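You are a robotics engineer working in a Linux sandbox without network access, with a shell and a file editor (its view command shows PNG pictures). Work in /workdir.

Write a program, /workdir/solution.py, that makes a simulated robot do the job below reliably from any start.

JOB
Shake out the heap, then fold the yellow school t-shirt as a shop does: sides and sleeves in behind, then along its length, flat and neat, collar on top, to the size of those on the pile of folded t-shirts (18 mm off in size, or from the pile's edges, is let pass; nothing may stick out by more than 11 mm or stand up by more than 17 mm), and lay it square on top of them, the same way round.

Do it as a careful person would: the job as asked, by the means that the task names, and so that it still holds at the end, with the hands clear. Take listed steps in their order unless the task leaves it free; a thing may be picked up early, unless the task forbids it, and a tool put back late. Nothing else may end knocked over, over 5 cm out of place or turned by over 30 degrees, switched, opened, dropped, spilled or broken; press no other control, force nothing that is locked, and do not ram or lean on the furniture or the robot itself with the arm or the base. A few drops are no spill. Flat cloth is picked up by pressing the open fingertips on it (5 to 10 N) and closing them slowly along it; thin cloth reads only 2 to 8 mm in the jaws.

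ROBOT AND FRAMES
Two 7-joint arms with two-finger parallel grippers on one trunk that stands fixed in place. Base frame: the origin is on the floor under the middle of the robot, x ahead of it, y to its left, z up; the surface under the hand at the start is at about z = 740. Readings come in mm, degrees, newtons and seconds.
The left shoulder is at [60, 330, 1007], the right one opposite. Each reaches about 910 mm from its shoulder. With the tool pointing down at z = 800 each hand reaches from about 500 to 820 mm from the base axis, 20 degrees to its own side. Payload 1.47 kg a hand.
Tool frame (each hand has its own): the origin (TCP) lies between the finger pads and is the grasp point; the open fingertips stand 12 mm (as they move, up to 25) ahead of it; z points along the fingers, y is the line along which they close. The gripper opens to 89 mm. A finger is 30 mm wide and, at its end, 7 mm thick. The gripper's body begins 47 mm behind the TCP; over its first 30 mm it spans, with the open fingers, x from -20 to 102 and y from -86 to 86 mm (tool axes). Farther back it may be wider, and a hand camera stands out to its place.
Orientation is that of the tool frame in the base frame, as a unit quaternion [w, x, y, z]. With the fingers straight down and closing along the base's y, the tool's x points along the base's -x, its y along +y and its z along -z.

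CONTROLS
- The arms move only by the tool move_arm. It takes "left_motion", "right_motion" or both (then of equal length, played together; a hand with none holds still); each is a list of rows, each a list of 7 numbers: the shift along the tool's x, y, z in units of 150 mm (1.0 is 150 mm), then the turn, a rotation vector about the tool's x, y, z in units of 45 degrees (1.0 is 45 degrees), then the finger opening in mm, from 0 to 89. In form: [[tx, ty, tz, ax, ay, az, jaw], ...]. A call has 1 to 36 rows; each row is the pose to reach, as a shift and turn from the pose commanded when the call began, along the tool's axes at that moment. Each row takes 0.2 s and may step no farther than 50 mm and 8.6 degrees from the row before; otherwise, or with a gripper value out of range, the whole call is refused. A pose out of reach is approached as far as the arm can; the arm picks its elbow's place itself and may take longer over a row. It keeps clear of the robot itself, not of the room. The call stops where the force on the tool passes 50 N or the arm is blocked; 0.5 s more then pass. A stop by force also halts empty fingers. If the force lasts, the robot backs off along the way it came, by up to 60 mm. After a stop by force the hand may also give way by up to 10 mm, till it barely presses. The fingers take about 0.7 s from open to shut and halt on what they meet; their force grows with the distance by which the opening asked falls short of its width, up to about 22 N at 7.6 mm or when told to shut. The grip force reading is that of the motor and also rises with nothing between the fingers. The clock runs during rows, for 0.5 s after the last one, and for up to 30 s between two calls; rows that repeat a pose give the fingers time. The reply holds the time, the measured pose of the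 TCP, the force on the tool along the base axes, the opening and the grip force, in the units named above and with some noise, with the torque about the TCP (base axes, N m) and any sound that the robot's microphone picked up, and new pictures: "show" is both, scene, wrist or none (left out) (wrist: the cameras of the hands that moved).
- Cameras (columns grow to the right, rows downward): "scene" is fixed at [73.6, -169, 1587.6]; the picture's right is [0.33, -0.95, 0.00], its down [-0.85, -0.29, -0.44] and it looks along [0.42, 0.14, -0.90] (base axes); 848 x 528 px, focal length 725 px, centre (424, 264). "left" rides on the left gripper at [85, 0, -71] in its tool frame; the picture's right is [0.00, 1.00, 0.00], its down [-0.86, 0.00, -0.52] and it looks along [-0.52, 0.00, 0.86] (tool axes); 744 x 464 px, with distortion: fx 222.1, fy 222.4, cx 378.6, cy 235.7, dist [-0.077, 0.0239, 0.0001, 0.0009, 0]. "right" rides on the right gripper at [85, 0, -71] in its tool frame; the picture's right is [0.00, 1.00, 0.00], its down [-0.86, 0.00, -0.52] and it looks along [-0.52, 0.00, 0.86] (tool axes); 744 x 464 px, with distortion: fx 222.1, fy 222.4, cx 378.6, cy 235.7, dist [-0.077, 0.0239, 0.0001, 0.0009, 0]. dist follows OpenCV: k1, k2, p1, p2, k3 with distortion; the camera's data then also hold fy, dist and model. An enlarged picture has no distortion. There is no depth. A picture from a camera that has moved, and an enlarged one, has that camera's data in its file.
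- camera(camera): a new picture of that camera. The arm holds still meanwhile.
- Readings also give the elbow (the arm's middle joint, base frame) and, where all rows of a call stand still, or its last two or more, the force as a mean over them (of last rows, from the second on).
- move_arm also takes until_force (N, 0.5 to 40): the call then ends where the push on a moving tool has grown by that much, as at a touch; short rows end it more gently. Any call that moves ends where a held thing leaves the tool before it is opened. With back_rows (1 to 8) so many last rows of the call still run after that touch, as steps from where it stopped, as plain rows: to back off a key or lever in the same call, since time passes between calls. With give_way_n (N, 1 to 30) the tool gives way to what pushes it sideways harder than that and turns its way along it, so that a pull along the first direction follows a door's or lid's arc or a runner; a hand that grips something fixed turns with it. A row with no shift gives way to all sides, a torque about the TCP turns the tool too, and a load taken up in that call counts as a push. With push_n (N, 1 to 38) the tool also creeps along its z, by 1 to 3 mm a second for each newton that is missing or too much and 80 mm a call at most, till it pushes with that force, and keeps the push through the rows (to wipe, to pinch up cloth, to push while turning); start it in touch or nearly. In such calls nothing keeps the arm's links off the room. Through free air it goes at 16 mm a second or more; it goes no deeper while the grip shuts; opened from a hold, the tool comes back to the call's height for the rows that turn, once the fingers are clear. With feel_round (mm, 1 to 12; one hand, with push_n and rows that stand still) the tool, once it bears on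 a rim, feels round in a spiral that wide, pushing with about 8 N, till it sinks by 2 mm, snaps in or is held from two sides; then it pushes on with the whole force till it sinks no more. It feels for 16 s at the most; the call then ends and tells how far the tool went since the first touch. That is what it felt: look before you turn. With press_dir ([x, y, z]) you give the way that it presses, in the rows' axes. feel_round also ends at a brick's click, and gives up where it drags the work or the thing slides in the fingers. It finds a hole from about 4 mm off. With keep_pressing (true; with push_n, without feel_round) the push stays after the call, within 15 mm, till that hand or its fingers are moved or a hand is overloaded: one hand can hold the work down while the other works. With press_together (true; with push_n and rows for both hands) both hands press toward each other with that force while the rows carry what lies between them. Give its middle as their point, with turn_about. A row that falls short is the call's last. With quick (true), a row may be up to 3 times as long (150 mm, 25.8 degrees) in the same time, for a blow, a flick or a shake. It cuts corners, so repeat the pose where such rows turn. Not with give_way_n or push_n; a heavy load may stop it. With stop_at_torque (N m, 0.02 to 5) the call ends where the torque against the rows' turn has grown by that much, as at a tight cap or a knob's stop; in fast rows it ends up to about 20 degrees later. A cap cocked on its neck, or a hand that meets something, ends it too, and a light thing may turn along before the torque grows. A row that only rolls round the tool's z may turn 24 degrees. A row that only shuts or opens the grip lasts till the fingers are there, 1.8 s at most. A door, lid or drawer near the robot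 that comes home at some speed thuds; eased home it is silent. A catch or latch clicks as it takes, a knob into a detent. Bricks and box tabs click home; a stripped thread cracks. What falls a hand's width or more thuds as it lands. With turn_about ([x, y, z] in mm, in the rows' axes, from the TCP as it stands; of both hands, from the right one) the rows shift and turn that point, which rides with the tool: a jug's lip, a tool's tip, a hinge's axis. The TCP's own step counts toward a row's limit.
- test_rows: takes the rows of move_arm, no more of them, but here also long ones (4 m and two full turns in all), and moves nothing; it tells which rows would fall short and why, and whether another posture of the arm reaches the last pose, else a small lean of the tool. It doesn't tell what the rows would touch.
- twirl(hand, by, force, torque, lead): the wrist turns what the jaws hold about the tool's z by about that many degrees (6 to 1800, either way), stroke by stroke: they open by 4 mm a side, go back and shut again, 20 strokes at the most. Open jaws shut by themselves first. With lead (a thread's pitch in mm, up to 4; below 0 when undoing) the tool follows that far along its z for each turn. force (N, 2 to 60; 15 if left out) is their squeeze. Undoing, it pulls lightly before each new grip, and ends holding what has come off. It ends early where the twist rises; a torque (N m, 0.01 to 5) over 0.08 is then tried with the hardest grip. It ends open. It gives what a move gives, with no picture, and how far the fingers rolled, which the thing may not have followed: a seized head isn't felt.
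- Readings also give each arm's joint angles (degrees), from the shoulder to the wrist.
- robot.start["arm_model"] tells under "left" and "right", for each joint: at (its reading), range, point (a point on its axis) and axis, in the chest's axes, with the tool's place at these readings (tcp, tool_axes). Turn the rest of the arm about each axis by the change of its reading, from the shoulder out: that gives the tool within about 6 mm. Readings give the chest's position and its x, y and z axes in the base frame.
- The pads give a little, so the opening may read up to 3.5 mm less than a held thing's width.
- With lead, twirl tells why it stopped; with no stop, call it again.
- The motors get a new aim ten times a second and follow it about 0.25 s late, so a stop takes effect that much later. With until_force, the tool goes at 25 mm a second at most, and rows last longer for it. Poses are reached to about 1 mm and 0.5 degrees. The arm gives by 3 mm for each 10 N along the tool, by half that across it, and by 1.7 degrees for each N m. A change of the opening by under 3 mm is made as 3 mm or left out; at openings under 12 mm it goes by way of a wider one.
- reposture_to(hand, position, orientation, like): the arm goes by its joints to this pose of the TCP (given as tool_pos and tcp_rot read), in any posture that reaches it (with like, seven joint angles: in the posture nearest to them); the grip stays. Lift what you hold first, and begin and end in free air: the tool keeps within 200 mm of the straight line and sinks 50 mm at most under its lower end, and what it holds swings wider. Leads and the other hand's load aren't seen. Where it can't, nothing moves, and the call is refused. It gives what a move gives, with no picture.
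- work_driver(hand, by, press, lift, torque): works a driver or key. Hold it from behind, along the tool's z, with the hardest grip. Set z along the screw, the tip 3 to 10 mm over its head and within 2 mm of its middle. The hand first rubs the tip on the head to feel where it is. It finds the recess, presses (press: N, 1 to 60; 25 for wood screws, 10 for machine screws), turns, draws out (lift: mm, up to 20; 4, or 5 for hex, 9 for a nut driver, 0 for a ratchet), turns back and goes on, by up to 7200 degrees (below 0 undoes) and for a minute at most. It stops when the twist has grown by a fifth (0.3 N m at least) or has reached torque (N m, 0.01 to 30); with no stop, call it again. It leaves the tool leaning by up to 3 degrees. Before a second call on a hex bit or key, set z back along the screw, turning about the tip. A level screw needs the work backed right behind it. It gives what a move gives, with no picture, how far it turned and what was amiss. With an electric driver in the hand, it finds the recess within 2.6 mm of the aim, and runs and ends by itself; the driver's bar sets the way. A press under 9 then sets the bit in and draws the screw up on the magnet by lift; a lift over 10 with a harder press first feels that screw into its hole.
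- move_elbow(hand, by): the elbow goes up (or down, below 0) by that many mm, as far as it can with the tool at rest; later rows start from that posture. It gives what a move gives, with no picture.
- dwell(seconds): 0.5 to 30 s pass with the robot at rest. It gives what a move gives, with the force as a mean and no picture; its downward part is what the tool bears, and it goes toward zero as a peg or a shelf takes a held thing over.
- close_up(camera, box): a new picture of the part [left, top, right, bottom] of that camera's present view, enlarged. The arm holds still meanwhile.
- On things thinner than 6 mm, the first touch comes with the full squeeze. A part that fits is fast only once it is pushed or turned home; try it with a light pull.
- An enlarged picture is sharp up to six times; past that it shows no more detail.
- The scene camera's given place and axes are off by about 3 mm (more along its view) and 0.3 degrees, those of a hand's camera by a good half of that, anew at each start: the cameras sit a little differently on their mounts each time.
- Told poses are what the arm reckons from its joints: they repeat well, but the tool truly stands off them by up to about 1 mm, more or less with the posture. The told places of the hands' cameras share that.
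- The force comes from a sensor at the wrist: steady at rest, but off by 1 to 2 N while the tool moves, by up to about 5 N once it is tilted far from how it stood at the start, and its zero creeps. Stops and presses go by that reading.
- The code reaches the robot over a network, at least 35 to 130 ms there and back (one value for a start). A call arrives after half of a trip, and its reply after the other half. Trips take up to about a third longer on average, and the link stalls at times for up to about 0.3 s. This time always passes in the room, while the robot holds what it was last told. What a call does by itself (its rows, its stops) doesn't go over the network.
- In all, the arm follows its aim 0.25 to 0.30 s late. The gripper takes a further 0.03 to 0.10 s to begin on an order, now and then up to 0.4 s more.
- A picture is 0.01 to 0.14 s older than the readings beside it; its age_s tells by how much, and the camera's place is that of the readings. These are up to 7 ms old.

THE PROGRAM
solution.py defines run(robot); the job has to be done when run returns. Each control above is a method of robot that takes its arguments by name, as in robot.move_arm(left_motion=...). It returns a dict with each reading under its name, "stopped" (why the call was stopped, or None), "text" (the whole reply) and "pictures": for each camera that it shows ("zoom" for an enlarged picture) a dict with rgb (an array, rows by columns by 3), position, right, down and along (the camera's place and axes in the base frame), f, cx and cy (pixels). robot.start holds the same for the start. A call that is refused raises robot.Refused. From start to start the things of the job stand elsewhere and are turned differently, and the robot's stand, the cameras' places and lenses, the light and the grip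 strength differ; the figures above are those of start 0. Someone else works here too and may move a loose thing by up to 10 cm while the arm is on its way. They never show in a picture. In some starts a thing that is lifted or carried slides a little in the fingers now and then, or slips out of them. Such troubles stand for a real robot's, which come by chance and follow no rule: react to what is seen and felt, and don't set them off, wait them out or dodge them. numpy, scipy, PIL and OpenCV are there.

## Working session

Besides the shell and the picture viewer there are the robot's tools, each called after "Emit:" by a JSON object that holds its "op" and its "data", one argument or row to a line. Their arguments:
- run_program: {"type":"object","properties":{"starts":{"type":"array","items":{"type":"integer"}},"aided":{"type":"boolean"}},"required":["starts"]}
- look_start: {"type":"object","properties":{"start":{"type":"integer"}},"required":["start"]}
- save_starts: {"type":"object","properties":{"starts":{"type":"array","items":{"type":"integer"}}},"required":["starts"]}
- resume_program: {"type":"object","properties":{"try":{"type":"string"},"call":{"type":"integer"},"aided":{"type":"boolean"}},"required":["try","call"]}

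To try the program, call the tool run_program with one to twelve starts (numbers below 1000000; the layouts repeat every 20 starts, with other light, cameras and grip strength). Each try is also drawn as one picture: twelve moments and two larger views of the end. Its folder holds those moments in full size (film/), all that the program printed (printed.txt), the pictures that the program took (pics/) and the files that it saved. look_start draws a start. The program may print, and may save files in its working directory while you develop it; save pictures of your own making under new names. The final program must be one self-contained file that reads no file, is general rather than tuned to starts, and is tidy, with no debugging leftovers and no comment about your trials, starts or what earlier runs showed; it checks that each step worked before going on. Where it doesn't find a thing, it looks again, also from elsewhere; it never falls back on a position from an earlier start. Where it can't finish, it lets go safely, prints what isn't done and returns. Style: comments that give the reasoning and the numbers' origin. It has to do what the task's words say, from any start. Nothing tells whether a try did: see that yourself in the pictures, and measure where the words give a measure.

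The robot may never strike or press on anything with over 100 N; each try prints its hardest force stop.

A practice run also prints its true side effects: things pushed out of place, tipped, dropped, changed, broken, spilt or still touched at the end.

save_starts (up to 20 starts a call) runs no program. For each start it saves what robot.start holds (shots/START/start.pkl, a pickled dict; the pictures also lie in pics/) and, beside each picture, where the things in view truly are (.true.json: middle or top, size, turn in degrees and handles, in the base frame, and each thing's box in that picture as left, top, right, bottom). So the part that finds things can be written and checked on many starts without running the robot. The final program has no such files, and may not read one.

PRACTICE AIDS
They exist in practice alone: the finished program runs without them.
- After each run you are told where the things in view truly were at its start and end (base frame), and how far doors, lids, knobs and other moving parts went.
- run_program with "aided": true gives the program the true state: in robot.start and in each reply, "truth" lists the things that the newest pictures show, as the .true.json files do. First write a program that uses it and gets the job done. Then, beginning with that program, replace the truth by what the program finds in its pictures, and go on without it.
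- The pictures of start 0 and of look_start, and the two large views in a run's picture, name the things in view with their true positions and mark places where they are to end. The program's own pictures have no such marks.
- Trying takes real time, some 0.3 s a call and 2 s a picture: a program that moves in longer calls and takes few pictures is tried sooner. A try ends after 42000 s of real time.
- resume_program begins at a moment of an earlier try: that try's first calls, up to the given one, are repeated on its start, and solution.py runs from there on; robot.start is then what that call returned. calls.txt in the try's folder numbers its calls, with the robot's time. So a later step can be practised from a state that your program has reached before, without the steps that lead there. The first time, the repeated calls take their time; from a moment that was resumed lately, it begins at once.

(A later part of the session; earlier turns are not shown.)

```bash
cd /workdir; sed -n 1,420p dev/p3_moves.py
```

```text
# --------------------------------------------------------------------- moves

def stand_back(arms, before, poses):
    """Finish the given legs, which let go of the cloth, and go on to the poses."""
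    try:
        arms.go(*before, leg(poses, QUICK))
    except Setback:
        let_go(arms)
        arms.go(leg(poses, QUICK))
    if not arms.exact:
        arms.reposture()


def survey(arms, before=()):
    """Look at the work area with both hands, or else over the rest of the table."""
    stand_back(arms, before, {hand: view_pose(hand) for hand in HANDS})
    with contextlib.suppress(Setback):
        return Shirt([arms.zoom(hand, [170, 0, 590, 265]) for hand in HANDS])
    for place in ((450, -450), (700, -450), (700, -100), (400, -100)):
        with contextlib.suppress(Setback):
            return Shirt([look_down(arms, place, TABLE, 330)])
    raise Setback("the shirt is not in sight")


def look_down(arms, xy, z, radius, before=()):
    """Look from above with the right hand."""
    stand_back(arms, before, {"right": pose("right", np.add(xy, [0, 10]), 1100, OUTWARD["right"], 89),
                              "left": view_pose("left", y=450)})
    return arms.zoom_on("right", xy, z, radius)


class Grip:
    """A pinch at an edge. One pad stays at spot, on the cloth; the other starts on
    the table beyond the edge and sweeps the cloth up against it, so that the rest
    lies still. The hand tilts so that the outer finger is the lower one: on an
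    upright hand it would pass over the edge, as the inner one rests on the cloth.
    Astride a loose tip, both pads close on spot."""

    def __init__(self, hand, spot, inward, jaw, tilt=6., astride=False, least=ONE_LAYER):
        self.hand, self.spot, self.inward = hand, np.array(spot, float), unit(inward)
        self.jaw, self.tilt, self.astride = jaw, tilt, astride
        self.least = least  # what the shut jaws are to read
        # Aiming 2 mm under the table presses with about 5 N. Close to its shoulder
        # the arm is so stiff that it bounces on the bare table, so there it only grazes.
        self.height = np.interp(norm(self.spot - SHOULDER[hand][:2]), [420, 520], [-.2, -2])
        self.yaw = None

    def yaws(self):
        """The yaws that close the fingers along inward and that the wrist can take."""
        yaws = heading(self.inward) + 90 + 180 * np.arange(-4, 4)
        return [yaw for yaw in yaws if abs(winding(self.hand, self.spot, yaw)) < 165]

    def pose(self, jaw, up=0.):
        # Wide fingers grow longer as they close, faster than the arm follows.
        up += min(1.2, 24.6 - tip_length(jaw)) if jaw > 40 else 0
        middle = self.spot if self.astride else self.spot - self.inward * jaw / 2
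        q = tips_at(self.hand, middle, self.height + up, self.yaw, jaw, self.tilt * self.inward)
        q[2] += (jaw / 2 + 4) * np.sin(np.radians(max(q[4:6] @ self.inward, 0)))
        return q


def pinch_legs(grips, parked):
    """The legs to just over the cloth, those that sweep it up, and those that
    squeeze it, which is done off the table."""
    def all_at(share, up=0.):
        return {g.hand: g.pose(share * g.jaw, up) for g in grips}

    return ([leg(all_at(1, 75) | parked, QUICK), leg(all_at(1, 7))],
            [leg(all_at(1), rows=2), leg(all_at(2 / 3)), leg(all_at(1 / 3, 1))],
            [leg(all_at(0, 3)), leg(), leg(all_at(0, 8))])


def pinch(arms, grips, before=(), parked=None, then=list):
    """Take the cloth and lift it a little. Where the grips have no yaw yet, they
    get those that keep the arms apart, also in the legs that then() gives."""
    parked = parked or {}

    def cost(yaws):
        for grip, yaw in zip(grips, yaws):
            grip.yaw = yaw
        gap = arms.gap([*before, *itertools.chain(*pinch_legs(grips, parked)), *then()])
        return sum(abs(g.yaw - .9 * OUTWARD[g.hand]) for g in grips) - 10 * min(gap, 40)

    if grips[0].yaw is None:
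        cost(min(itertools.product(*[grip.yaws() for grip in grips]), key=cost))
    log('PINCH', TAG[0], [(g.hand, g.spot.round().tolist(), round(g.yaw), g.pose(g.jaw)[4:6].round().tolist()) for g in grips])  #D
    for _ in range(3):
        down, sweep, squeeze = pinch_legs(grips, parked)
        arms.go(*before, *down)
        log('PRESS', TAG[0], [arms.reply[g.hand + '_contact_force'][2] for g in grips])  #D
        arms.go(*sweep, *squeeze, until_force=20)
        if arms.reply["stopped"]:
            log('BOUNCE', TAG[0])  #D
            arms.go(*squeeze)
        log('HELD', TAG[0], [arms.reply[g.hand + '_opening'] for g in grips])  #D
        grips = [g for g in grips if arms.reply[g.hand + "_opening"] <= g.least]
        if not grips:
            return
        log('EMPTY', TAG[0], [g.hand for g in grips])  #D
        before = [leg({grip.hand: grip.pose(grip.jaw, 8) for grip in grips}, rows=2)]
        for grip in grips:  # press harder and bite deeper
            grip.spot += -14 * left_of(grip.inward) if grip.astride else 6 * grip.inward
            grip.height -= .4
    arms.check_hold([grip.hand for grip in grips])


def release_legs(arms, onward, height, stroke, rise):
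    """Open on the spot, so that nothing is dragged, and then wider with the
    trailing finger in place. The edge that stood between the pads stays
    standing, so that finger then strokes it down, onward and a little higher."""
    def moved(distance, up):
        poses = {}
        for hand, direction in onward.items():
            q = arms.aim[hand]
            tips = q[:3] + orientation(q[3], q[4:6])[:, 2] * tip_length(q[6])
            poses[hand] = tips_at(hand, tips[:2] + direction * distance, height + up, q[3], 34, q[4:6])
        return poses

    return [leg({hand: arms.aim[hand] + [0, 0, 0, 0, 0, 0, 20] for hand in onward}),
            leg(moved(17, rise / 2)), leg(moved(17 + stroke, rise), rows=2),
            leg(moved(20 + stroke, 70), QUICK)]


def let_go(arms):
    """After a setback: put down on the table what is still held aloft, and rise."""
    holding = [hand for hand in HANDS if arms.holds(hand)]
    if any(arms.aim[hand][2] > TABLE + 140 for hand in holding):
        places = {hand: (480, WORK_Y + 170 * SIDE[hand] * (len(holding) - 1)) for hand in holding}
        aside = {hand: view_pose(hand, y=WORK_Y + 400 * SIDE[hand])
                 for hand in HANDS if hand not in holding}
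        try:
            arms.go(leg(aside | {hand: arms.at(hand) for hand in holding}, 90),
                    leg({h: arms.at(h, xy, max(arms.aim[h][2], 1000), OUTWARD[h])
                         for h, xy in places.items()}, 90),
                    leg({h: arms.at(h, xy, TABLE + 90, OUTWARD[h]) for h, xy in places.items()}))
        except Setback as why:
            print("While putting the shirt down:", why)
    try:
        arms.go(leg({hand: np.r_[arms.aim[hand][:6], 50] for hand in HANDS}, rows=2),
                leg({hand: np.r_[q[:2], max(q[2], 950), q[3:6], 50] for hand, q in arms.aim.items()}))
        # Open hands that pull on each other have the cloth hooked on their fingers.
        if all(abs(arms.reply[hand + "_contact_force"][1]) > 5 for hand in HANDS):
            slack = abreast(arms, 480, 1000, 110, jaw=20)
            arms.go(leg(slack), *shake(slack, 3))
    except Setback as why:
        print("While letting go:", why)


def shake(poses, times):
    low = {hand: q - [0, 0, 120, 0, 0, 0, 0] for hand, q in poses.items()}
    return [leg(low, QUICK), leg(poses, QUICK), leg()] * times


def abreast(arms, x, z, half_span, yaws=OUTWARD, jaw=0):
    y = max(WORK_Y, half_span - 240)  # the pile lies beyond y = -270
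    return {h: arms.at(h, (x, y + SIDE[h] * half_span), z, yaws[h], jaw) for h in HANDS}


def pull_taut(arms, x, z, half_span, yaws=OUTWARD):
    """Part the hands, to half_span at most, till they pull with 3 N. That is far
    from what draws the cloth out of the fingers. Returns the half span reached."""
    arms.check_hold(HANDS)
    arms.go(leg(abreast(arms, x, z, half_span, yaws), 6), until_force=3)
    arms.check_hold(HANDS)
    log('stretched to', norm(arms.aim["left"][:2] - arms.aim["right"][:2]), 'of', 2 * half_span)  #D
    return norm(arms.aim["left"][:2] - arms.aim["right"][:2]) / 2


# ---------------------------------------------------------- opening the shirt

def tip_grip(hand, tip, inward):
    return Grip(hand, tip + 18 * inward, left_of(inward), 56, tilt=0, astride=True)


def shake_out(arms, tip, inward):
    """Hung from one corner, the shirt has the opposite corner lowest. Dragged
    down onto the table it shows that corner as a tail. Held by both, it unfolds."""
    tag('tip')  #D
    pinch(arms, [tip_grip("left", tip, inward)], parked={"right": view_pose("right", y=-480)})
    high = {"left": arms.at("left", (440, -80), TABLE + 640, 250)}  # its diagonal is 600
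    held = np.array([420., 490.])
    arms.go(leg({"left": arms.at("left", z=1000)}, 100), leg(high, 120), *shake(high, 2), leg(),
            leg({"left": arms.at("left", (440, -170), TABLE + 510, 250)}, 90),
            leg({"left": arms.at("left", held, TABLE + 90, 270),
                 "right": view_pose("right", 430, -150)}, 80))
    arms.check_hold(["left"])
    tag('tail')  #D
    shirt = Shirt([arms.zoom("right", [150, 0, 610, 285])])
    # Beyond y = 320 the cloth rises to the left hand.
    grip = tip_grip("right", *shirt.tip(norm(shirt.cells - held) * (shirt.cells[:, 1] < 320)))
    pinch(arms, [grip])
    half = min(norm(grip.spot - held) / 2, 290)
    arms.go(leg(abreast(arms, 480, 1150, half), 100))
    half = pull_taut(arms, 480, 1150, min(half + 130, 330)) - 5
    arms.go(*shake(abreast(arms, 480, 1150, half - 7), 2), leg(abreast(arms, 740, 1100, half), 90),
            leg(abreast(arms, 340, TABLE + 45, half), 70),
            leg(abreast(arms, 340, TABLE + 45, half, jaw=60)))
    return [leg({hand: arms.at(hand, z=880) for hand in HANDS}, QUICK)]


def hang_and_lay(arms, grips, length, away, full_span=0.):
    """Lift the shirt by two places of one end, shake it and lay it out along x,
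    its other end first. length is what hangs below the fingers, and full_span
    how far apart the two places are when nothing is gathered between them."""
    half = norm(grips[0].spot - grips[1].spot) / 2 + 4
    middle = (grips[0].spot + grips[1].spot) / 2
    # The shirt is to lie from x = 245, which keeps the hands off the trunk, to 735.
    begin, onward = (205, 1) if away else (785, -1)
    low, drop, high = TABLE + tip_length(0) + 7, length + 20, TABLE + length + 70

    def yaws():
        """The pinches are turned so that the line between them lies along y."""
        turn = wrap(90 - heading(grips[0].spot - grips[1].spot))
        return {grip.hand: grip.yaw + turn for grip in grips}

    def at(x, z):
        return abreast(arms, x, z, half, yaws())

    def lifting():
        return [leg({g.hand: pose(g.hand, g.spot + .3 * ([470, WORK_Y] - middle), 930, g.yaw, 0)
                     for g in grips}, 80), leg(at(470, high), 100)]

    def laying():
        # The hands come down in a slight bow. Straight down the slope would crumple
        # the tail; a fuller bow would make it slide on and leave a pleat.
        down = [leg(at(begin + onward * (length + 20) * (done + .6 * done * (1 - done)),
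                       low + drop * (1 - done)), QUICK) for done in np.linspace(.1, 1, 10)]
        return [*shake(at(470, high), 2), leg(at(begin, low + drop), 90), leg(), *down,
                leg(at(begin + onward * (length + 50), low), 15)]  # 30 mm pull it taut

    pinch(arms, grips, then=lambda: lifting() + laying())
    legs = lifting()
    if half < full_span / 2 - 6:
        arms.go(*legs)
        legs, half = [], pull_taut(arms, 470, high, full_span / 2, yaws()) - 2
    arms.go(*legs, *laying())
    arms.check_hold(HANDS)
    legs = release_legs(arms, {hand: np.array([onward, 0.]) for hand in HANDS}, 7, 22, 1)
    # A finger may be inside the hem; it comes out only if the hands give slack.
    clear = {hand: q + [0, -14 * SIDE[hand], 0, 0, 0, 0, 0] for hand, q in legs[-1][0].items()}
    return [*legs[:-1], leg(clear, QUICK),
            leg({hand: pose(hand, q[:2] - [0, 10 * SIDE[hand]], q[2] + 90, q[3], q[6])
                 for hand, q in clear.items()}, QUICK)]


def left_first(spots):
    return zip(HANDS, sorted(spots, key=lambda spot: -spot[1]))


def in_reach(grips):
    """Whether both hands can take their grips, side by side and off the trunk."""
    return (abs(unit(grips[0].spot - grips[1].spot)[1]) > .35
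            and all(norm(g.spot - SHOULDER[g.hand][:2]) < 760 and g.spot[0] > 250 for g in grips))


def shoulder_grips(shirt, fit):
    spots = [shirt.rim_near(fit.place((64, 190 * k)), fit.turned((-.89, .45 * k))) + 26 * fit.axis
             for k in (1, -1)]
    return [Grip(hand, spot, fit.axis, 44) for hand, spot in left_first(spots)]


def hem_grips(shirt, hem):
    """Near the side seams, where a pinch takes front and back alike. After a
    deeper bite the hem would stay turned back when the shirt is turned over."""
    spots = [shirt.rim_near(hem.place((0, k * (hem.width / 2 - 23))), hem.axis) - 24 * hem.axis
             for k in (1, -1)]
    return [Grip(hand, spot, -hem.axis, 36) for hand, spot in left_first(spots)]


def outward_of(fit, hand):
    """The direction from the shirt's middle line to that hand's side."""
    return left_of(fit.axis) * np.sign(fit.axis[0]) * SIDE[hand]


def edge_at(shirt, fit, hand, down):
    """How far the cloth reaches out on that hand's side, so far below the collar."""
    cells = shirt.cells[abs(fit.local(shirt.cells)[:, 0] - down) < 12]
    if not len(cells):
        raise Setback("the shirt is not where it was")
    return ((cells - fit.origin) @ outward_of(fit, hand)).max()


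def lies_ready(shirt, fits, slack):
    """Whether the shirt lies flat on its face, along x in the middle of the work
    area. A sleeve's end may be turned under, as it ends up inside anyway."""
    fit = fits["body"]
    aside = fit.local(shirt.cells)[:, 1]
    if 1 - fit.shown > .15 * slack or 1 - fits["top"].shown > .25 * slack:
        return False
    log('FLAT length', length_of(shirt, fit), 'span', aside.min(), aside.max(), 'outside', fit.outside, 'mid', fit.place((LENGTH / 2, 0)))  #D
    return (min(aside.max(), -aside.min()) > 195 and fit.outside < 5000 * slack
            and abs(length_of(shirt, fit) - LENGTH + 2) < 14 * slack and abs(fit.axis[0]) > .97
            and norm(fit.place((LENGTH / 2, 0)) - [490, WORK_Y]) < 45 and not shirt.face_up(fit))


def length_of(shirt, fit):
    cells = fit.local(shirt.cells)
    return np.percentile(cells[abs(cells[:, 1]) < 120, 0], 99.8)


def fetch(arms, xy):
    """Bring the shirt back from where only the right hand reaches. It may lie on
    the pile, so the fingers first feel how high that is."""
    tag('fetch')  #D
    shirt = Shirt([look_down(arms, xy, Pile.LEVEL, 330)], Pile.LEVEL)
    grip = Grip("right", shirt.cells[np.argmin(norm(shirt.cells - shirt.centre))], (1, 0), 56,
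                tilt=0, astride=True)
    grip.yaw = OUTWARD["right"]
    arms.go(leg({"right": grip.pose(grip.jaw, 170)}, QUICK), leg({"right": grip.pose(grip.jaw, 75)}))
    arms.go(leg({"right": grip.pose(grip.jaw)}, 4), until_force=5)
    grip.height += arms.position("right")[2] - grip.pose(grip.jaw)[2] - 1
    log('FELT', grip.height)  #D
    arms.go(leg({"right": grip.pose(grip.jaw, 200)}, QUICK))
    arms.reposture(["right"])
    pinch(arms, [grip])
    arms.go(leg({"right": arms.at("right", z=1200)}, 100))
    let_go(arms)


def open_up(arms, pile):
    """Take the best hold that the cloth offers, till it lies ready to be folded.
    Hung from its hem and laid down on its other face, the shirt falls smooth and
    its sleeves fall outward. Hung from its shoulders it shows the whole hem."""
    legs, history, deadline = [], [], arms.clock + OPENING_TIME
    while True:
        tag('look')  #D
        shirt = survey(arms, legs)
        fits, hem = fit_parts(shirt), find_hem(shirt)
        log('FIT', {k: (round(float(f.shown), 2), round(wrap(f.angle))) for k, f in fits.items()}, hem and (round(hem.width), round(hem.bow), round(hem.angle)), history)  #D
        # A shirt that has been laid out often is as flat as it will get.
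        if lies_ready(shirt, fits, slack=np.clip((history.count("hem") - 1) / 2, 1, 2)):
            return shirt, fits["body"]
        if arms.clock > deadline:
            raise Setback("the shirt would not lie flat")
        top = fits["top"]
        by_top = top.shown > .75 and history[-1:] != ["top"] and in_reach(shoulder_grips(shirt, top))
        by_hem = hem and history[-5:] != ["hem"] * 5 and in_reach(hem_grips(shirt, hem))
        # A pinch on a side that lies folded in would keep it so.
        whole_hem = hem and (hem.width > 318 or fits["body"].shown > .8)
        legs = []
        try:
            if norm(shirt.centre - SHOULDER["left"][:2]) > 680:
                fetch(arms, shirt.centre)
            elif by_hem and (whole_hem or not by_top and history[-1:] == ["shake"]):
                history.append("hem")
                tag('hem')  #D
                legs = hang_and_lay(arms, hem_grips(shirt, hem), LENGTH - 22, hem.axis[0] < 0, 314)
            elif by_top:
                history.append("top")
                tag('shoulders')  #D
                legs = hang_and_lay(arms, shoulder_grips(shirt, top), LENGTH - 90, top.axis[0] < 0)
            else:
                history.append("shake")
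                legs = shake_out(arms, *loose_tip(shirt, pile, hem, top, history.count("shake")))
        except Setback as why:
            print("Opening the shirt:", why)
            log('SETBACK', why)  #D
            let_go(arms)


def loose_tip(shirt, pile, hem, top, attempt):
    """A corner to hang the shirt from. What sticks out of a heap is mostly a
    sleeve. A tangle that has been laid down by two corners loosens from a third,
    on its far side. Of a hem, the end is taken that is not folded in."""
    offsets = shirt.cells - shirt.centre
    if hem:
        end = min(hem.line[[0, -1]], key=lambda end: norm(abs(top.local(end)) - HALF[-2]))
        scores = -norm(shirt.cells - end - 40 * unit(unit(end - hem.origin) + hem.axis))
    elif attempt == 1:
        scores = norm(offsets)
    else:
        scores = offsets @ way((0, -25, 25)[(attempt - 2) % 3])
    free = (~pile.covers(shirt.cells, 45) & (shirt.cells[:, 0] > 245)
            & (norm(shirt.cells - SHOULDER["left"][:2]) < 790))
    return shirt.tip(np.where(free, scores, -1e6))


# ------------------------------------------------------------------- folding

def mirrored(grip, crease):
    return grip.spot + 2 * ((crease - grip.spot) @ grip.inward) * grip.inward


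def arcs(grips, goals, heights, rows, bow):
    """A little flatter than half circles, which would drag the rest."""
    legs = []
    for angle in np.linspace(0, np.pi, rows + 1)[1:]:
        done, poses = (1 - np.cos(angle)) / 2, {}
        for grip, goal, height in zip(grips, goals, heights):
            span = goal - grip.spot
            up = 12 + (height - 12) * done + bow * (span @ grip.inward) * np.sin(angle)
            poses[grip.hand] = tips_at(grip.hand, grip.spot + done * span, up, grip.yaw, 0)
        legs.append(leg(poses, QUICK))
    return legs


def fold_over(arms, grips, goals, height, stroke, rise, rows, before=(), bow=.42):
    """Carry each grip over in an arc and lay it down at its goal."""
    hands = [grip.hand for grip in grips]
    parked = {hand: view_pose(hand, y=WORK_Y + 370 * SIDE[hand]) for hand in HANDS if hand not in hands}
    heights = [height] * len(grips)
    pinch(arms, grips, before, parked, lambda: arcs(grips, goals, heights, rows, bow))
    arms.go(*arcs(grips, goals, heights, rows, bow))
    for h in hands: arms.zoom(h, (250, 130, 510, 330))  #D
    arms.check_hold(hands)
    return release_legs(arms, {grip.hand: grip.inward for grip in grips}, height, stroke, rise)


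def side_grip(shirt, fit, hand, part):
    """At the hem's corner, or in the middle of the sleeve's end, on that hand's side."""
    out = outward_of(fit, hand)
    if part == "hem":
        down, bite = length_of(shirt, fit) - 34, 25
    else:
        cells = shirt.cells[fit.local(shirt.cells)[:, 0] < 260]
        reach = (cells - fit.origin) @ out
        # The sleeve is what lies beyond the body, whose half width is 177. The middle
        # of its end is 22 mm nearer to the hem than the middle of its area.
```

```bash
cd /workdir; sed -n 420,580p dev/p3_moves.py
```

```text
        # of its end is 22 mm nearer to the hem than the middle of its area.
        sleeve = cells[reach > min(185, reach.max() - 20)]
        down, bite = fit.local(sleeve.mean(0))[0] + VAR['sleeve'], 29
    return Grip(hand, fit.place((down, 0)) + (edge_at(shirt, fit, hand, down) - bite) * out, -out, bite + 16)


def fold_sides(arms, shirt, fit, width):
    """The hem's corners go first: they set the crease that the sleeves follow.
    That draws the sleeves 40 mm toward the hem, so each goes to the mirror image
    of where it lay before; else the side would be slack and bulge."""
    # A rolled side stands 5 mm beyond its crease at the hem, and 12 at the armpit.
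    creases = {"hem": width / 2 - 5, "sleeve": width / 2 - 12}
    goals = {(hand, part): mirrored(side_grip(shirt, fit, hand, part),
                                    fit.origin + crease * outward_of(fit, hand))
             for hand in HANDS for part, crease in creases.items()}
    for part, down, height, rows in (("hem", 430, 11, 5), ("sleeve", 160, 15, 7)):
        crease = creases[part]
        for attempt in range(4):
            hands = [hand for hand in HANDS if edge_at(shirt, fit, hand, down) > width / 2 + 22]
            if not hands:
                break
            if attempt == 3:
                raise Setback("a side would not stay folded")
            legs = []
            for hand in hands:
                tag(part + 'fold')  #D
                grip = side_grip(shirt, fit, hand, part)
                goal = goals.pop((hand, part), mirrored(grip, fit.origin - crease * grip.inward))
                log('GOAL', fit.local(grip.spot), fit.local(goal))  #D
                try:
                    legs = fold_over(arms, [grip], [goal], height, 22, 3, rows, legs)
                except Setback as why:
                    print("Folding a side:", why)
                    log('SETBACK', why)  #D
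                    let_go(arms)
                    legs = []
            tag(part + 's')  #D
            shirt = survey(arms, legs)
    strip = Box(shirt, fit.angle)
    log('WIDTHS', [(round(edge_at(shirt, fit, 'left', d)), round(edge_at(shirt, fit, 'right', d))) for d in range(50, 451, 50)])  #D
    if abs(strip.size[1] - width) > 30 or abs(strip.size[0] - LENGTH) > 50:
        raise Setback("the sides are not folded to size")
    return shirt, strip


def fold_length(arms, shirt, strip):
    """Bring the collar end over, which turns the front up and the flaps inside."""
    cells = strip.local(shirt.cells)
    hem = strip.size[0] / 2
    collar = np.percentile(cells[abs(cells[:, 1]) < 75, 0], .15)
    # The collar's tips go just past the hem; towing draws them back level with it.
    crease = strip.place(((collar + hem + 12) / 2, 0))
    shoulders = cells[abs(cells[:, 0] - collar - 55) < 15, 1]
    spots = [strip.place((cells[abs(cells[:, 1] - aside) < 4, 0].min() + 24, aside))
             for aside in (shoulders.min() + 19, shoulders.max() - 19)]
    grips = [Grip(hand, spot, strip.axis, 42, tilt=8) for hand, spot in left_first(spots)]
    tag('length')  #D
    legs = fold_over(arms, grips, [mirrored(grip, crease) for grip in grips], 21, 22, 7, 8, bow=VAR['bow'])
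    tag('folded')  #D
    return look_at_bundle(arms, Frame(strip.place((hem / 2, 0)), strip.angle), 0, legs)


def look_at_bundle(arms, guess, floor, before=()):
    """The bundle's rounded edges show at half its thickness of some 22 mm."""
    level = TABLE + floor + 11
    shirt = Shirt([look_down(arms, guess.origin, level, 260, before)], level)
    return shirt, Box(shirt, guess.angle)


# -------------------------------------------------------------------- towing

# Pulled by a corner, the bundle trails as if on a wheel this far behind the grip.
# The stiff fold is lifted more than the side, which moves that wheel 7 degrees
# off the diagonal, toward the collar.
WHEELBASE, TRAIL = 120., -7.
BITE = 42.
NEAR_RIGHT = np.array([-1., -1.])  # the corner of the fold that leads to the pile


def tow_path(start, goal, pile):
    """Places and turns of a grip that tows from one frame (grip's place, direction
    from the bundle's middle to it) to another. Towed head-on over the pile's
    corner, the bundle is squeezed and shoves the pile. So it comes in square to
    the pile's left edge, about 50 degrees off its last heading, and then swings
    round. Up to that bend the wheel runs on the cubic curve that steers least."""
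    t, best = np.linspace(0, 1, 50)[:, None], None
    first, last = start.place((-WHEELBASE, 0)), goal.place((-WHEELBASE, 0))
    pulls = (40, 80, 140, 220, 320, 460, 620, 800)
    for swing, out, into in itertools.product((50, 42, 34, 26), pulls, pulls):
        # In steps of 10 mm: a bend of 160 mm radius, and last 50 mm straight.
        bend = goal.angle + np.r_[np.arange(swing - 1.8, 0, -3.6), np.zeros(5)]
        tail = np.cumsum(10 * way(bend).T, axis=0)
        knee, a, b = last - tail[-1], out * start.axis, into * way(goal.angle + swing)
        curve = (first + (3 * t ** 2 - 2 * t ** 3) * (knee - first)
                 + (t ** 3 - 2 * t ** 2 + t) * a + (t ** 3 - t ** 2) * b)
        slope = 6 * (t - t ** 2) * (knee - first) + (3 * t ** 2 - 4 * t + 1) * a + (3 * t ** 2 - 2 * t) * b
        wheel = np.vstack([curve, knee + tail])
        angles = np.unwrap(np.r_[np.degrees(np.arctan2(slope[:, 1], slope[:, 0])), bend], period=360)
        places = wheel + WHEELBASE * way(angles).T
        run = np.r_[0, np.cumsum(norm(np.diff(places, axis=0)))]
        steer = np.degrees(np.arctan2(WHEELBASE * abs(np.radians(np.diff(angles))),
                                      norm(np.diff(wheel, axis=0)))).max()
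        entry = angles[np.argmax(pile.covers(places))] - angles[-1]
        stretch = max(0, norm(places - SHOULDER["right"][:2]).max() - 715)
        cost = run[-1] / 12 + max(0, steer - 38) ** 2 / 25 + abs(entry - 50) + stretch / 2
        if best is None or cost < best[0]:
            best = cost, run, places, angles
            info = swing, out, into, 'steer', round(steer), 'stretch', round(stretch), 'entry', round(entry), 'run', round(run[-1])  #D
    _, run, places, angles = best
    log('TOW', *info)  #D
    steps = np.linspace(0, run[-1], int(run[-1] / 26) + 2)[1:]
    return (np.stack([np.interp(steps, run, c) for c in places.T], 1),
            np.interp(steps, run, angles) - angles[0])


def plan_tow(bundle, spot, pile):
    own = bundle.local(spot)
    log('own', own)  #D
    # The pinch draws the corner out, so the bundle follows some 15 mm late.
    return tow_path(Frame(spot, bundle.angle + heading(own) + TRAIL),
                    Frame(pile.place(own + [-11, -8]), pile.angle + heading(own) + TRAIL), pile)


def tow(arms, shirt, bundle, pile):
    out = unit(bundle.turned(NEAR_RIGHT))
    corner = shirt.rim[np.argmax(shirt.rim @ out - .3 * abs((shirt.rim - bundle.corner(NEAR_RIGHT)) @ left_of(out)))]
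    grip = Grip("right", corner - (BITE - 5) * out, -out, 52, tilt=8, least=4.8)
    places, turns = plan_tow(bundle, grip.spot, pile)
    grip.yaw = min(grip.yaws(), key=lambda yaw: max(abs(winding("right", xy, yaw + turn))
                                                    for xy, turn in zip(places, turns)))
    tag('tow')  #D
    arms.aim["right"] = grip.pose(grip.jaw, 170)
    arms.reposture(["right"])
    pinch(arms, [grip])
    places, turns = plan_tow(bundle, grip.spot, pile)  # a second pinch bites deeper
    # Low over the table, up to twice the pile's height before its edge, and down
    # again over the last 230 mm.
    away = norm(np.maximum(abs(pile.local(places)) - pile.size / 2 - 6, 0))
    to_go = 26. * np.arange(len(places))[::-1]
    heights = np.where(np.cumsum(away == 0) > 0,
                       np.interp(to_go, [0, 60, 230], [pile.HEIGHT + 12, pile.HEIGHT + 21, 80]),
                       np.interp(away, [50, 130], [80, 16]))
    arms.go(*[leg({"right": tips_at("right", xy, up, grip.yaw + turn, 0)}, QUICK)
              for xy, up, turn in zip(places, heights, turns)])
    peek(arms, 'right', 'arrived', (150, 60, 610, 400))  #D
    arms.check_hold(["right"])
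    return release_legs(arms, {"right": unit(pile.turned(NEAR_RIGHT))}, pile.HEIGHT + 14, BITE - 6, 7)


def pat_down(pile):
    """Legs that press the two rolled sides flat; their eight layers get 8 mm."""
    legs = []
    for spot in ((-65, -82), (60, -82), (60, 82), (-65, 82)):
        over, on = ({"right": tips_at("right", pile.place(spot), pile.HEIGHT + up,
                                      pile.angle + OUTWARD["right"], 60)} for up in (70, 8))
        legs += [leg(over, QUICK), leg(on, 21), leg(), leg(over, QUICK)]
    return legs
```

```bash
cd /workdir; cat dev/p2_sight.py
```

```text
# -------------------------------------------------------------------- seeing
# Pictures are laid onto a level map of the table with cells of 2 mm.

CELL = 2.
MAP_CORNER = np.array([960., 520.])
MAP = MAP_CORNER - CELL * np.moveaxis(np.indices((430, 660)), 0, -1)
ON_TABLE = np.all((MAP > TABLE_LOW - 20) & (MAP < TABLE_HIGH + 20), axis=-1)


def project(picture, points):
    """Pixels of points in an enlarged picture, which has no distortion."""
    rays = np.asarray(points, float) - picture["position"]
    depth = np.maximum(rays @ picture["along"], 1e-3)
    return (picture["cx"] + picture["f"] * (rays @ picture["right"]) / depth,
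            picture["cy"] + picture["f"] * (rays @ picture["down"]) / depth)


def sample(picture, image, z, places=MAP):
    """The image's values at places on the level z; 0 where they are not seen."""
    u, v = project(picture, np.dstack([places, np.full(places.shape[:2], z)]))
    return cv2.remap(image.astype("f4"), u.clip(-9, 9999).astype("f4"),
                     v.clip(-9, 9999).astype("f4"), cv2.INTER_LINEAR)


def seen(picture, z, places=MAP):
    return sample(picture, np.ones(picture["rgb"].shape[:2]), z, places) > .99


def yellowness(picture, z):
    """Over 0.3 on the shirt, in light or shade; under 0 on its blue badge."""
    r, g, b = np.moveaxis(picture["rgb"].astype("f4"), -1, 0)
    return sample(picture, (np.minimum(r, g) - b) / (np.maximum(r, g) + 12), z)


def tint(picture, z):
    """Colour without brightness. A colour cast only adds a constant to it."""
    logs = np.log(cv2.GaussianBlur(picture["rgb"].astype("f4"), (0, 0), .8) + 8)
    return sample(picture, logs[..., [2, 0]] - logs[..., [1]], z)


def opened(mask, size):
    return cv2.morphologyEx(mask.astype("u1"), cv2.MORPH_OPEN, np.ones((size, size))) > 0


def area(mask):
    return mask.sum() * CELL ** 2


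def filled(polygon):
    cells = np.round((MAP_CORNER - polygon)[:, ::-1] / CELL * 16).astype("i4")
    return cv2.fillPoly(np.zeros(MAP.shape[:2], "u1"), [cells], 1, shift=4) > 0


def resample(polygon, step):
    loop = np.vstack([polygon, polygon[:1]])
    run = np.r_[0, np.cumsum(norm(np.diff(loop, axis=0)))]
    return np.stack([np.interp(np.arange(0, run[-1], step), run, c) for c in loop.T], 1)


def normals(loop, reach):
    """Outward normals of a closed line."""
    chord = np.roll(loop, -reach, 0) - np.roll(loop, reach, 0)
    out = chord[:, ::-1] * [1, -1] / (norm(chord)[:, None] + 1e-9)
    return out * np.sign(np.sum(out * (loop - loop.mean(0))))


class Blob:
    """The biggest patch of a mask: its cells, its rim and the rim's normals."""

    def __init__(self, mask):
        if area(opened(mask, 5)) < 5000:  # a fifth of what a heap covers
            raise Setback("nothing of that colour is in sight")
        loops, _ = cv2.findContours(mask.astype("u1"), cv2.RETR_EXTERNAL, cv2.CHAIN_APPROX_NONE)
        rim = resample(MAP_CORNER - CELL * max(loops, key=cv2.contourArea)[:, 0, ::-1], 3.)
        self.normals = normals(rim, 3)
        self.rim = rim + self.normals * CELL / 2
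        self.mask = filled(self.rim)
        self.cells = MAP[self.mask]
        self.centre = self.cells.mean(0)
        # Rim points match by place and direction: a right angle counts as 35 mm.
        self.tree = cKDTree(np.hstack([self.rim, 25 * self.normals]))

    def match(self, points, directions):
        return self.tree.query(np.hstack([points, 25 * directions]))

    def rim_near(self, point, direction):
        return self.rim[self.match(point, direction)[1]]

    def tip(self, scores):
        """The cell with the best score, and the way from it into the cloth."""
        tip = self.cells[np.argmax(scores)]
        return tip, unit(self.cells[norm(self.cells - tip) < 45].mean(0) - tip)


class Shirt(Blob):
    """The yellow cloth. Raised parts are smeared away from each camera, so only
    that counts on which all cameras that see the place agree."""

    def __init__(self, pictures, z=TABLE + 3):
        self.pictures, self.z = pictures, z
        views = [(yellowness(p, z), seen(p, z)) for p in pictures]
        self.colour = np.min([np.where(known, y, 9) for y, known in views], axis=0)
        super().__init__((self.colour > .3) & (self.colour < 9) & ON_TABLE)

    def face_up(self, collar):
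        """The front shows a badge 165 mm below the collar, and a deep neckline."""
        badge = self.mask & (self.colour < 0) & (norm(collar.local(MAP) - [165, 0]) < 55)
        neck = max(neckline(p, collar, self.z + 2) for p in self.pictures)
        log('FACE badge', area(badge), 'neck', round(neck, 3))  #D
        return area(badge) > 400 or neck > .02


def neckline(picture, collar, z):
    """Contrast of the front neckband's seam, a dark arc 54 to 86 mm below the
    collar's tips: about 0.03 to 0.045 where it shows and 0.01 on plain cloth."""
    places = collar.place(np.moveaxis(np.indices((90, 151)), 0, -1) + [20, -75])
    if not seen(picture, z, places).all():
        return 0.
    logs = np.log(sample(picture, picture["rgb"].sum(2), z, places) + 20)
    dark = (cv2.GaussianBlur(logs, (0, 0), 5) - cv2.GaussianBlur(logs, (0, 0), 1.5)).clip(-.05, .05)
    across, best = np.arange(-44, 45), 0.
    for depth, sag, aside in itertools.product(range(54, 88, 2), (22, 28, 34), range(-14, 15, 2)):
        down = np.round(depth - 20 - sag * (across / 44) ** 2).astype(int)
        arc = dark[down, across + aside + 75]
        best = max(best, min(arc[:45].mean(), arc[44:].mean()))
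    return float(best)


# Half the outline of the flat shirt, as measured in the hand cameras:
# (down from the collar's tips, out from the middle line).
HALF = np.array([(12, 0), (9, 35), (0, 59), (11, 70), (43, 150), (76, 215), (113, 267),
                 (203, 216), (200, 178), (487, 177), (488, 0)], float)
LENGTH = 488.
OUTLINE = np.vstack([HALF, HALF[-2:0:-1] * [1, -1]])
EDGE = resample(OUTLINE, 6.)
EDGE_NORMALS = normals(EDGE, 1)
DOWN = EDGE[:, 0]
PARTS = {"top": DOWN < 75, "body": (DOWN < 36) | ((DOWN > 240) & (DOWN < 450))}


class Fit(Frame):
    """One part of the outline drawn onto the cloth's rim, by least squares from
    a first guess. The origin is at the collar, the axis points to the hem."""

    def __init__(self, shirt, guess, part):
        super().__init__(guess.origin, guess.angle)
        own = PARTS[part]
        for reach in (36, 31, 24, 18, 15, 13, 13):
            points = self.place(EDGE[own])
            miss, index = shirt.match(points, self.turned(EDGE_NORMALS[own]))
            points, index = points[miss < reach], index[miss < reach]
            if len(points) < 10:
                break
            pivot, out = points.mean(0), shirt.normals[index]
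            lever = np.sum((points - pivot) * out[:, ::-1] * [1, -1], axis=1)
            terms = np.c_[out, lever / 150]
            gaps = np.sum((shirt.rim[index] - points) * out, axis=1)
            x, y, turn = np.linalg.solve(terms.T @ terms + .5 * np.eye(3), terms.T @ gaps)
            step = Frame(pivot + [x, y], np.degrees(turn / 150))
            self.origin, self.angle = step.place(self.origin - pivot), self.angle + step.angle
        miss = shirt.match(self.place(EDGE), self.turned(EDGE_NORMALS))[0]
        close = np.exp(-(miss / 13) ** 2)
        self.outside = area(shirt.mask & ~filled(self.place(OUTLINE)))
        # The part counts most; the rest of the rim and stray cloth break ties.
        self.score = 1000 * close[own].mean() + 1.8 * close.sum() - self.outside / 50
        # The share of the part that is in sight, on the worse of its two sides.
        self.shown = min(np.mean(miss[own & (k * EDGE[:, 1] >= 0)] < 14) for k in (1, -1))


def guesses(shirt, own, count):
    """Pairs of outline and rim points that face the same way vote for a place."""
    rim, out, found = shirt.rim[::3], shirt.normals[::3], []
    for angle in range(0, 360, 4):
        frame = Frame((0, 0), angle)
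        i, j = np.nonzero(frame.turned(EDGE_NORMALS[own][::2]) @ out.T > .97)
        bins = (rim[j] - frame.turned(EDGE[own][::2])[i] + 1200) // 8
        votes = np.zeros((350, 350), "f4")
        np.add.at(votes, tuple(bins.astype(int).clip(0, 349).T), 1)
        votes = cv2.GaussianBlur(votes, (5, 5), .9)
        for _ in range(3):
            peak = np.unravel_index(np.argmax(votes), votes.shape)
            found.append((votes[peak], Frame(np.array(peak) * 8 - 1196, angle)))
            cv2.circle(votes, (int(peak[1]), int(peak[0])), 3, 0, -1)
    return [frame for _, frame in sorted(found, key=lambda f: -f[0])[:count]]


def fit_parts(shirt):
    whole = guesses(shirt, DOWN >= 0, 20)
    return {part: max((Fit(shirt, guess, part) for guess in whole + guesses(shirt, own, 20)),
                      key=lambda fit: fit.score)
            for part, own in PARTS.items()}


class Edge(Frame):
    """A stretch of the cloth's rim, about its middle. The axis points outward."""

    def __init__(self, shirt, first, last):
        index = np.arange(first - 20, last + 21) % len(shirt.rim)
        self.line = shirt.rim[index[20:-20]]
        out = left_of(self.line[-1] - self.line[0])
        out *= np.sign(out @ shirt.normals[index[20:-20]].mean(0))
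        super().__init__((self.line[0] + self.line[-1]) / 2, heading(out))
        self.width = norm(out)
        self.bow = abs(self.local(self.line)[:, 0]).max()
        # At a corner the rim turns inward: by how much, 60 mm beyond the ends?
        self.cornered = -self.local(shirt.rim[index[[0, -1]]])[:, 0].max()

    def stitching(self, picture):
        """Contrast of a dark line along the edge, 9 to 28 mm inside it: 0.04 to
        0.14 at the hem, and mostly under 0.02 at a seam or a fold."""
        places = self.line[8:-8, None] - np.arange(4, 34)[:, None] * self.axis
        if not seen(picture, TABLE + 4, places).all():
            return 0.
        logs = np.log(sample(picture, picture["rgb"].sum(2), TABLE + 4, places) + 20)
        cuts = np.array([np.median(part, axis=0) for part in np.array_split(logs, 4)])
        return np.median((np.minimum(cuts[:, :-10], cuts[:, 10:]) - cuts[:, 5:-5]).max(1))


def find_hem(shirt):
    """A straight, stitched edge between two corners, or None. The hem is 350 mm
    wide, but less of it shows where a side lies folded in."""
    bends = cv2.approxPolyDP(shirt.rim.astype("f4"), 6, True)[:, 0]
    found = []
    for first, last in itertools.permutations({np.argmin(norm(shirt.rim - p)) for p in bends}, 2):
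        steps = (last - first) % len(shirt.rim)
        if not 78 < steps < 150:  # of 3 mm
            continue
        edge = Edge(shirt, first, first + steps)
        if 235 < edge.width < 365 and edge.bow < 20 and edge.cornered > 22:
            stitching = max(edge.stitching(picture) for picture in shirt.pictures)
            # The shorter an edge is, the likelier it is to pass by chance.
            if stitching > np.interp(edge.width, [260, 320], [.065, .03]):
                found.append((stitching + edge.width / 1500 - edge.bow / 500, edge))
    return max(found, key=lambda f: f[0])[1] if found else None


class Box(Frame):
    """The rectangle of a blob's main edges, about its middle and turned nearly
    as guessed. bulge is how far the rim stands out beyond them at most."""

    def __init__(self, blob, guess):
        def spread(angle):
            cells = Frame((0, 0), angle).local(blob.cells[::3])
            return np.prod(np.ptp(np.percentile(cells, [1.5, 98.5], axis=0), axis=0))

        super().__init__(blob.centre, min(guess + np.arange(-24, 25), key=spread))
        for _ in range(4):
            rim, out = self.local(blob.rim), self.local(blob.normals + self.origin)
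            edges = [[rim[sign * out[:, k] > .8] for k in (0, 1)] for sign in (-1, 1)]
            if min(len(edge) for pair in edges for edge in pair) < 8:
                raise Setback("the cloth is no rectangle")
            low, high = (np.array([np.median(pair[k][:, k]) for k in (0, 1)]) for pair in edges)
            # The two sides are the straightest edges, so they give the angle.
            sides = [pair[1][abs(pair[1][:, 1] - at[1]) < 14] for pair, at in zip(edges, (low, high))]
            along, across = np.vstack([side - side.mean(0) for side in sides if len(side)]).T
            self.origin = self.place((low + high) / 2)
            self.angle += np.degrees(along @ across / max(along @ along, 1))
        self.size = high - low
        self.bulge = max((low - rim.min(0)).max(), (rim.max(0) - high).max())
        log('BOX', self.origin, wrap(self.angle), 'size', self.size, 'out lo', low - rim.min(0), 'out hi', rim.max(0) - high)  #D

    def corner(self, signs):
        return self.place(self.size / 2 * signs)


class Pile(Box):
    """The folded shirts: what on the table is neither of its colour nor yellow.
    The axis points to the collar."""

    HEIGHT = 41.  # two shirts of 21 mm
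    LEVEL = TABLE + 32  # the top shirt's rounded edge shows at half its height

    def __init__(self, picture):
        zone, tints = self.free_table(picture)
        odd = Blob(opened(zone & (norm(tints) > .25), 9))
        self.colour = np.median(tints[odd.mask], axis=0)
        blob = Blob(self.showing(picture))
        self.whole = seen(picture, self.LEVEL, (blob.rim + 10 * blob.normals)[None]).all()
        box = Box(blob, cv2.minAreaRect(blob.cells.astype("f4"))[2])
        if not 170 < box.size.min() <= box.size.max() < 290:
            raise Setback("that is not the pile")
        angle = box.angle + 90 * (box.size[1] > box.size[0])
        # The collar's tips stand 5 mm beyond the main edge of their end.
        ends = [Frame(box.origin + (box.size.max() / 2 + 5) * way(a), a + 180)
                for a in (angle, angle + 180)]
        collar = max(ends, key=lambda end: neckline(picture, end, self.LEVEL + 7))
        log('PILE neck', [round(neckline(picture, end, self.LEVEL + 7), 3) for end in ends])  #D
        super().__init__(blob, wrap(collar.angle + 180))
        # The rounded edges, and the collar's tips, reach beyond what shows as blob.
        self.origin, self.outline = self.place((3, 2)), self.size + [18, 13]

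    def free_table(self, picture):
        """Where the table's right part is seen and not the shirt, and the tints
        there less the table's own."""
        zone = seen(picture, self.LEVEL) & (MAP[..., 1] < WORK_Y - 200)
        zone &= np.all((MAP > TABLE_LOW + 30) & (MAP < TABLE_HIGH - 40), axis=-1)
        yellow = opened(yellowness(picture, self.LEVEL) > .3, 3)
        if area(opened(yellow, 5)) >= 5000:
            zone &= ~Blob(yellow).mask
        if not zone.any():
            raise Setback("the table is not in sight")
        tints = tint(picture, self.LEVEL)
        return zone, tints - np.median(tints[zone], axis=0)

    def showing(self, picture):
        zone, tints = self.free_table(picture)
        return opened(zone & (tints @ self.colour > .5 * self.colour @ self.colour), 2)

    def covers(self, xy, margin=0.):
        return np.all(abs(self.local(xy)) < self.size / 2 + margin, axis=-1)

    def follow(self, picture):
        """The pile may be shifted at any time. Move its rectangle as little as
        will cover what still shows of it beside the shirt."""
        grid = CELL * (np.moveaxis(np.indices((241, 241)), 0, -1) - 120)
        showing, best = self.showing(picture).astype("f4"), None
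        for turn in range(-24, 25):
            frame = Frame(self.origin, self.angle + turn)
            row, column = np.moveaxis((MAP_CORNER - frame.place(grid)) / CELL, -1, 0).astype("f4")
            covered = cv2.boxFilter(cv2.remap(showing, column, row, cv2.INTER_LINEAR), -1,
                                    tuple(int(s / CELL) // 2 * 2 + 3 for s in self.size[::-1]),
                                    normalize=False, borderType=cv2.BORDER_CONSTANT)
            # A move has to cover a new strip 60 mm long to be believed.
            gain = covered * CELL ** 2 - 60 * (norm(grid) + 2 * abs(turn))
            peak = np.unravel_index(np.argmax(gain), gain.shape)
            if best is None or gain[peak] > best[0]:
                best = gain[peak], frame.place(grid[peak]), frame.angle
        log('FOLLOW', self.local(best[1]), best[2] - self.angle, 'showing', area(showing))  #D
        self.origin, self.angle = best[1:]
```

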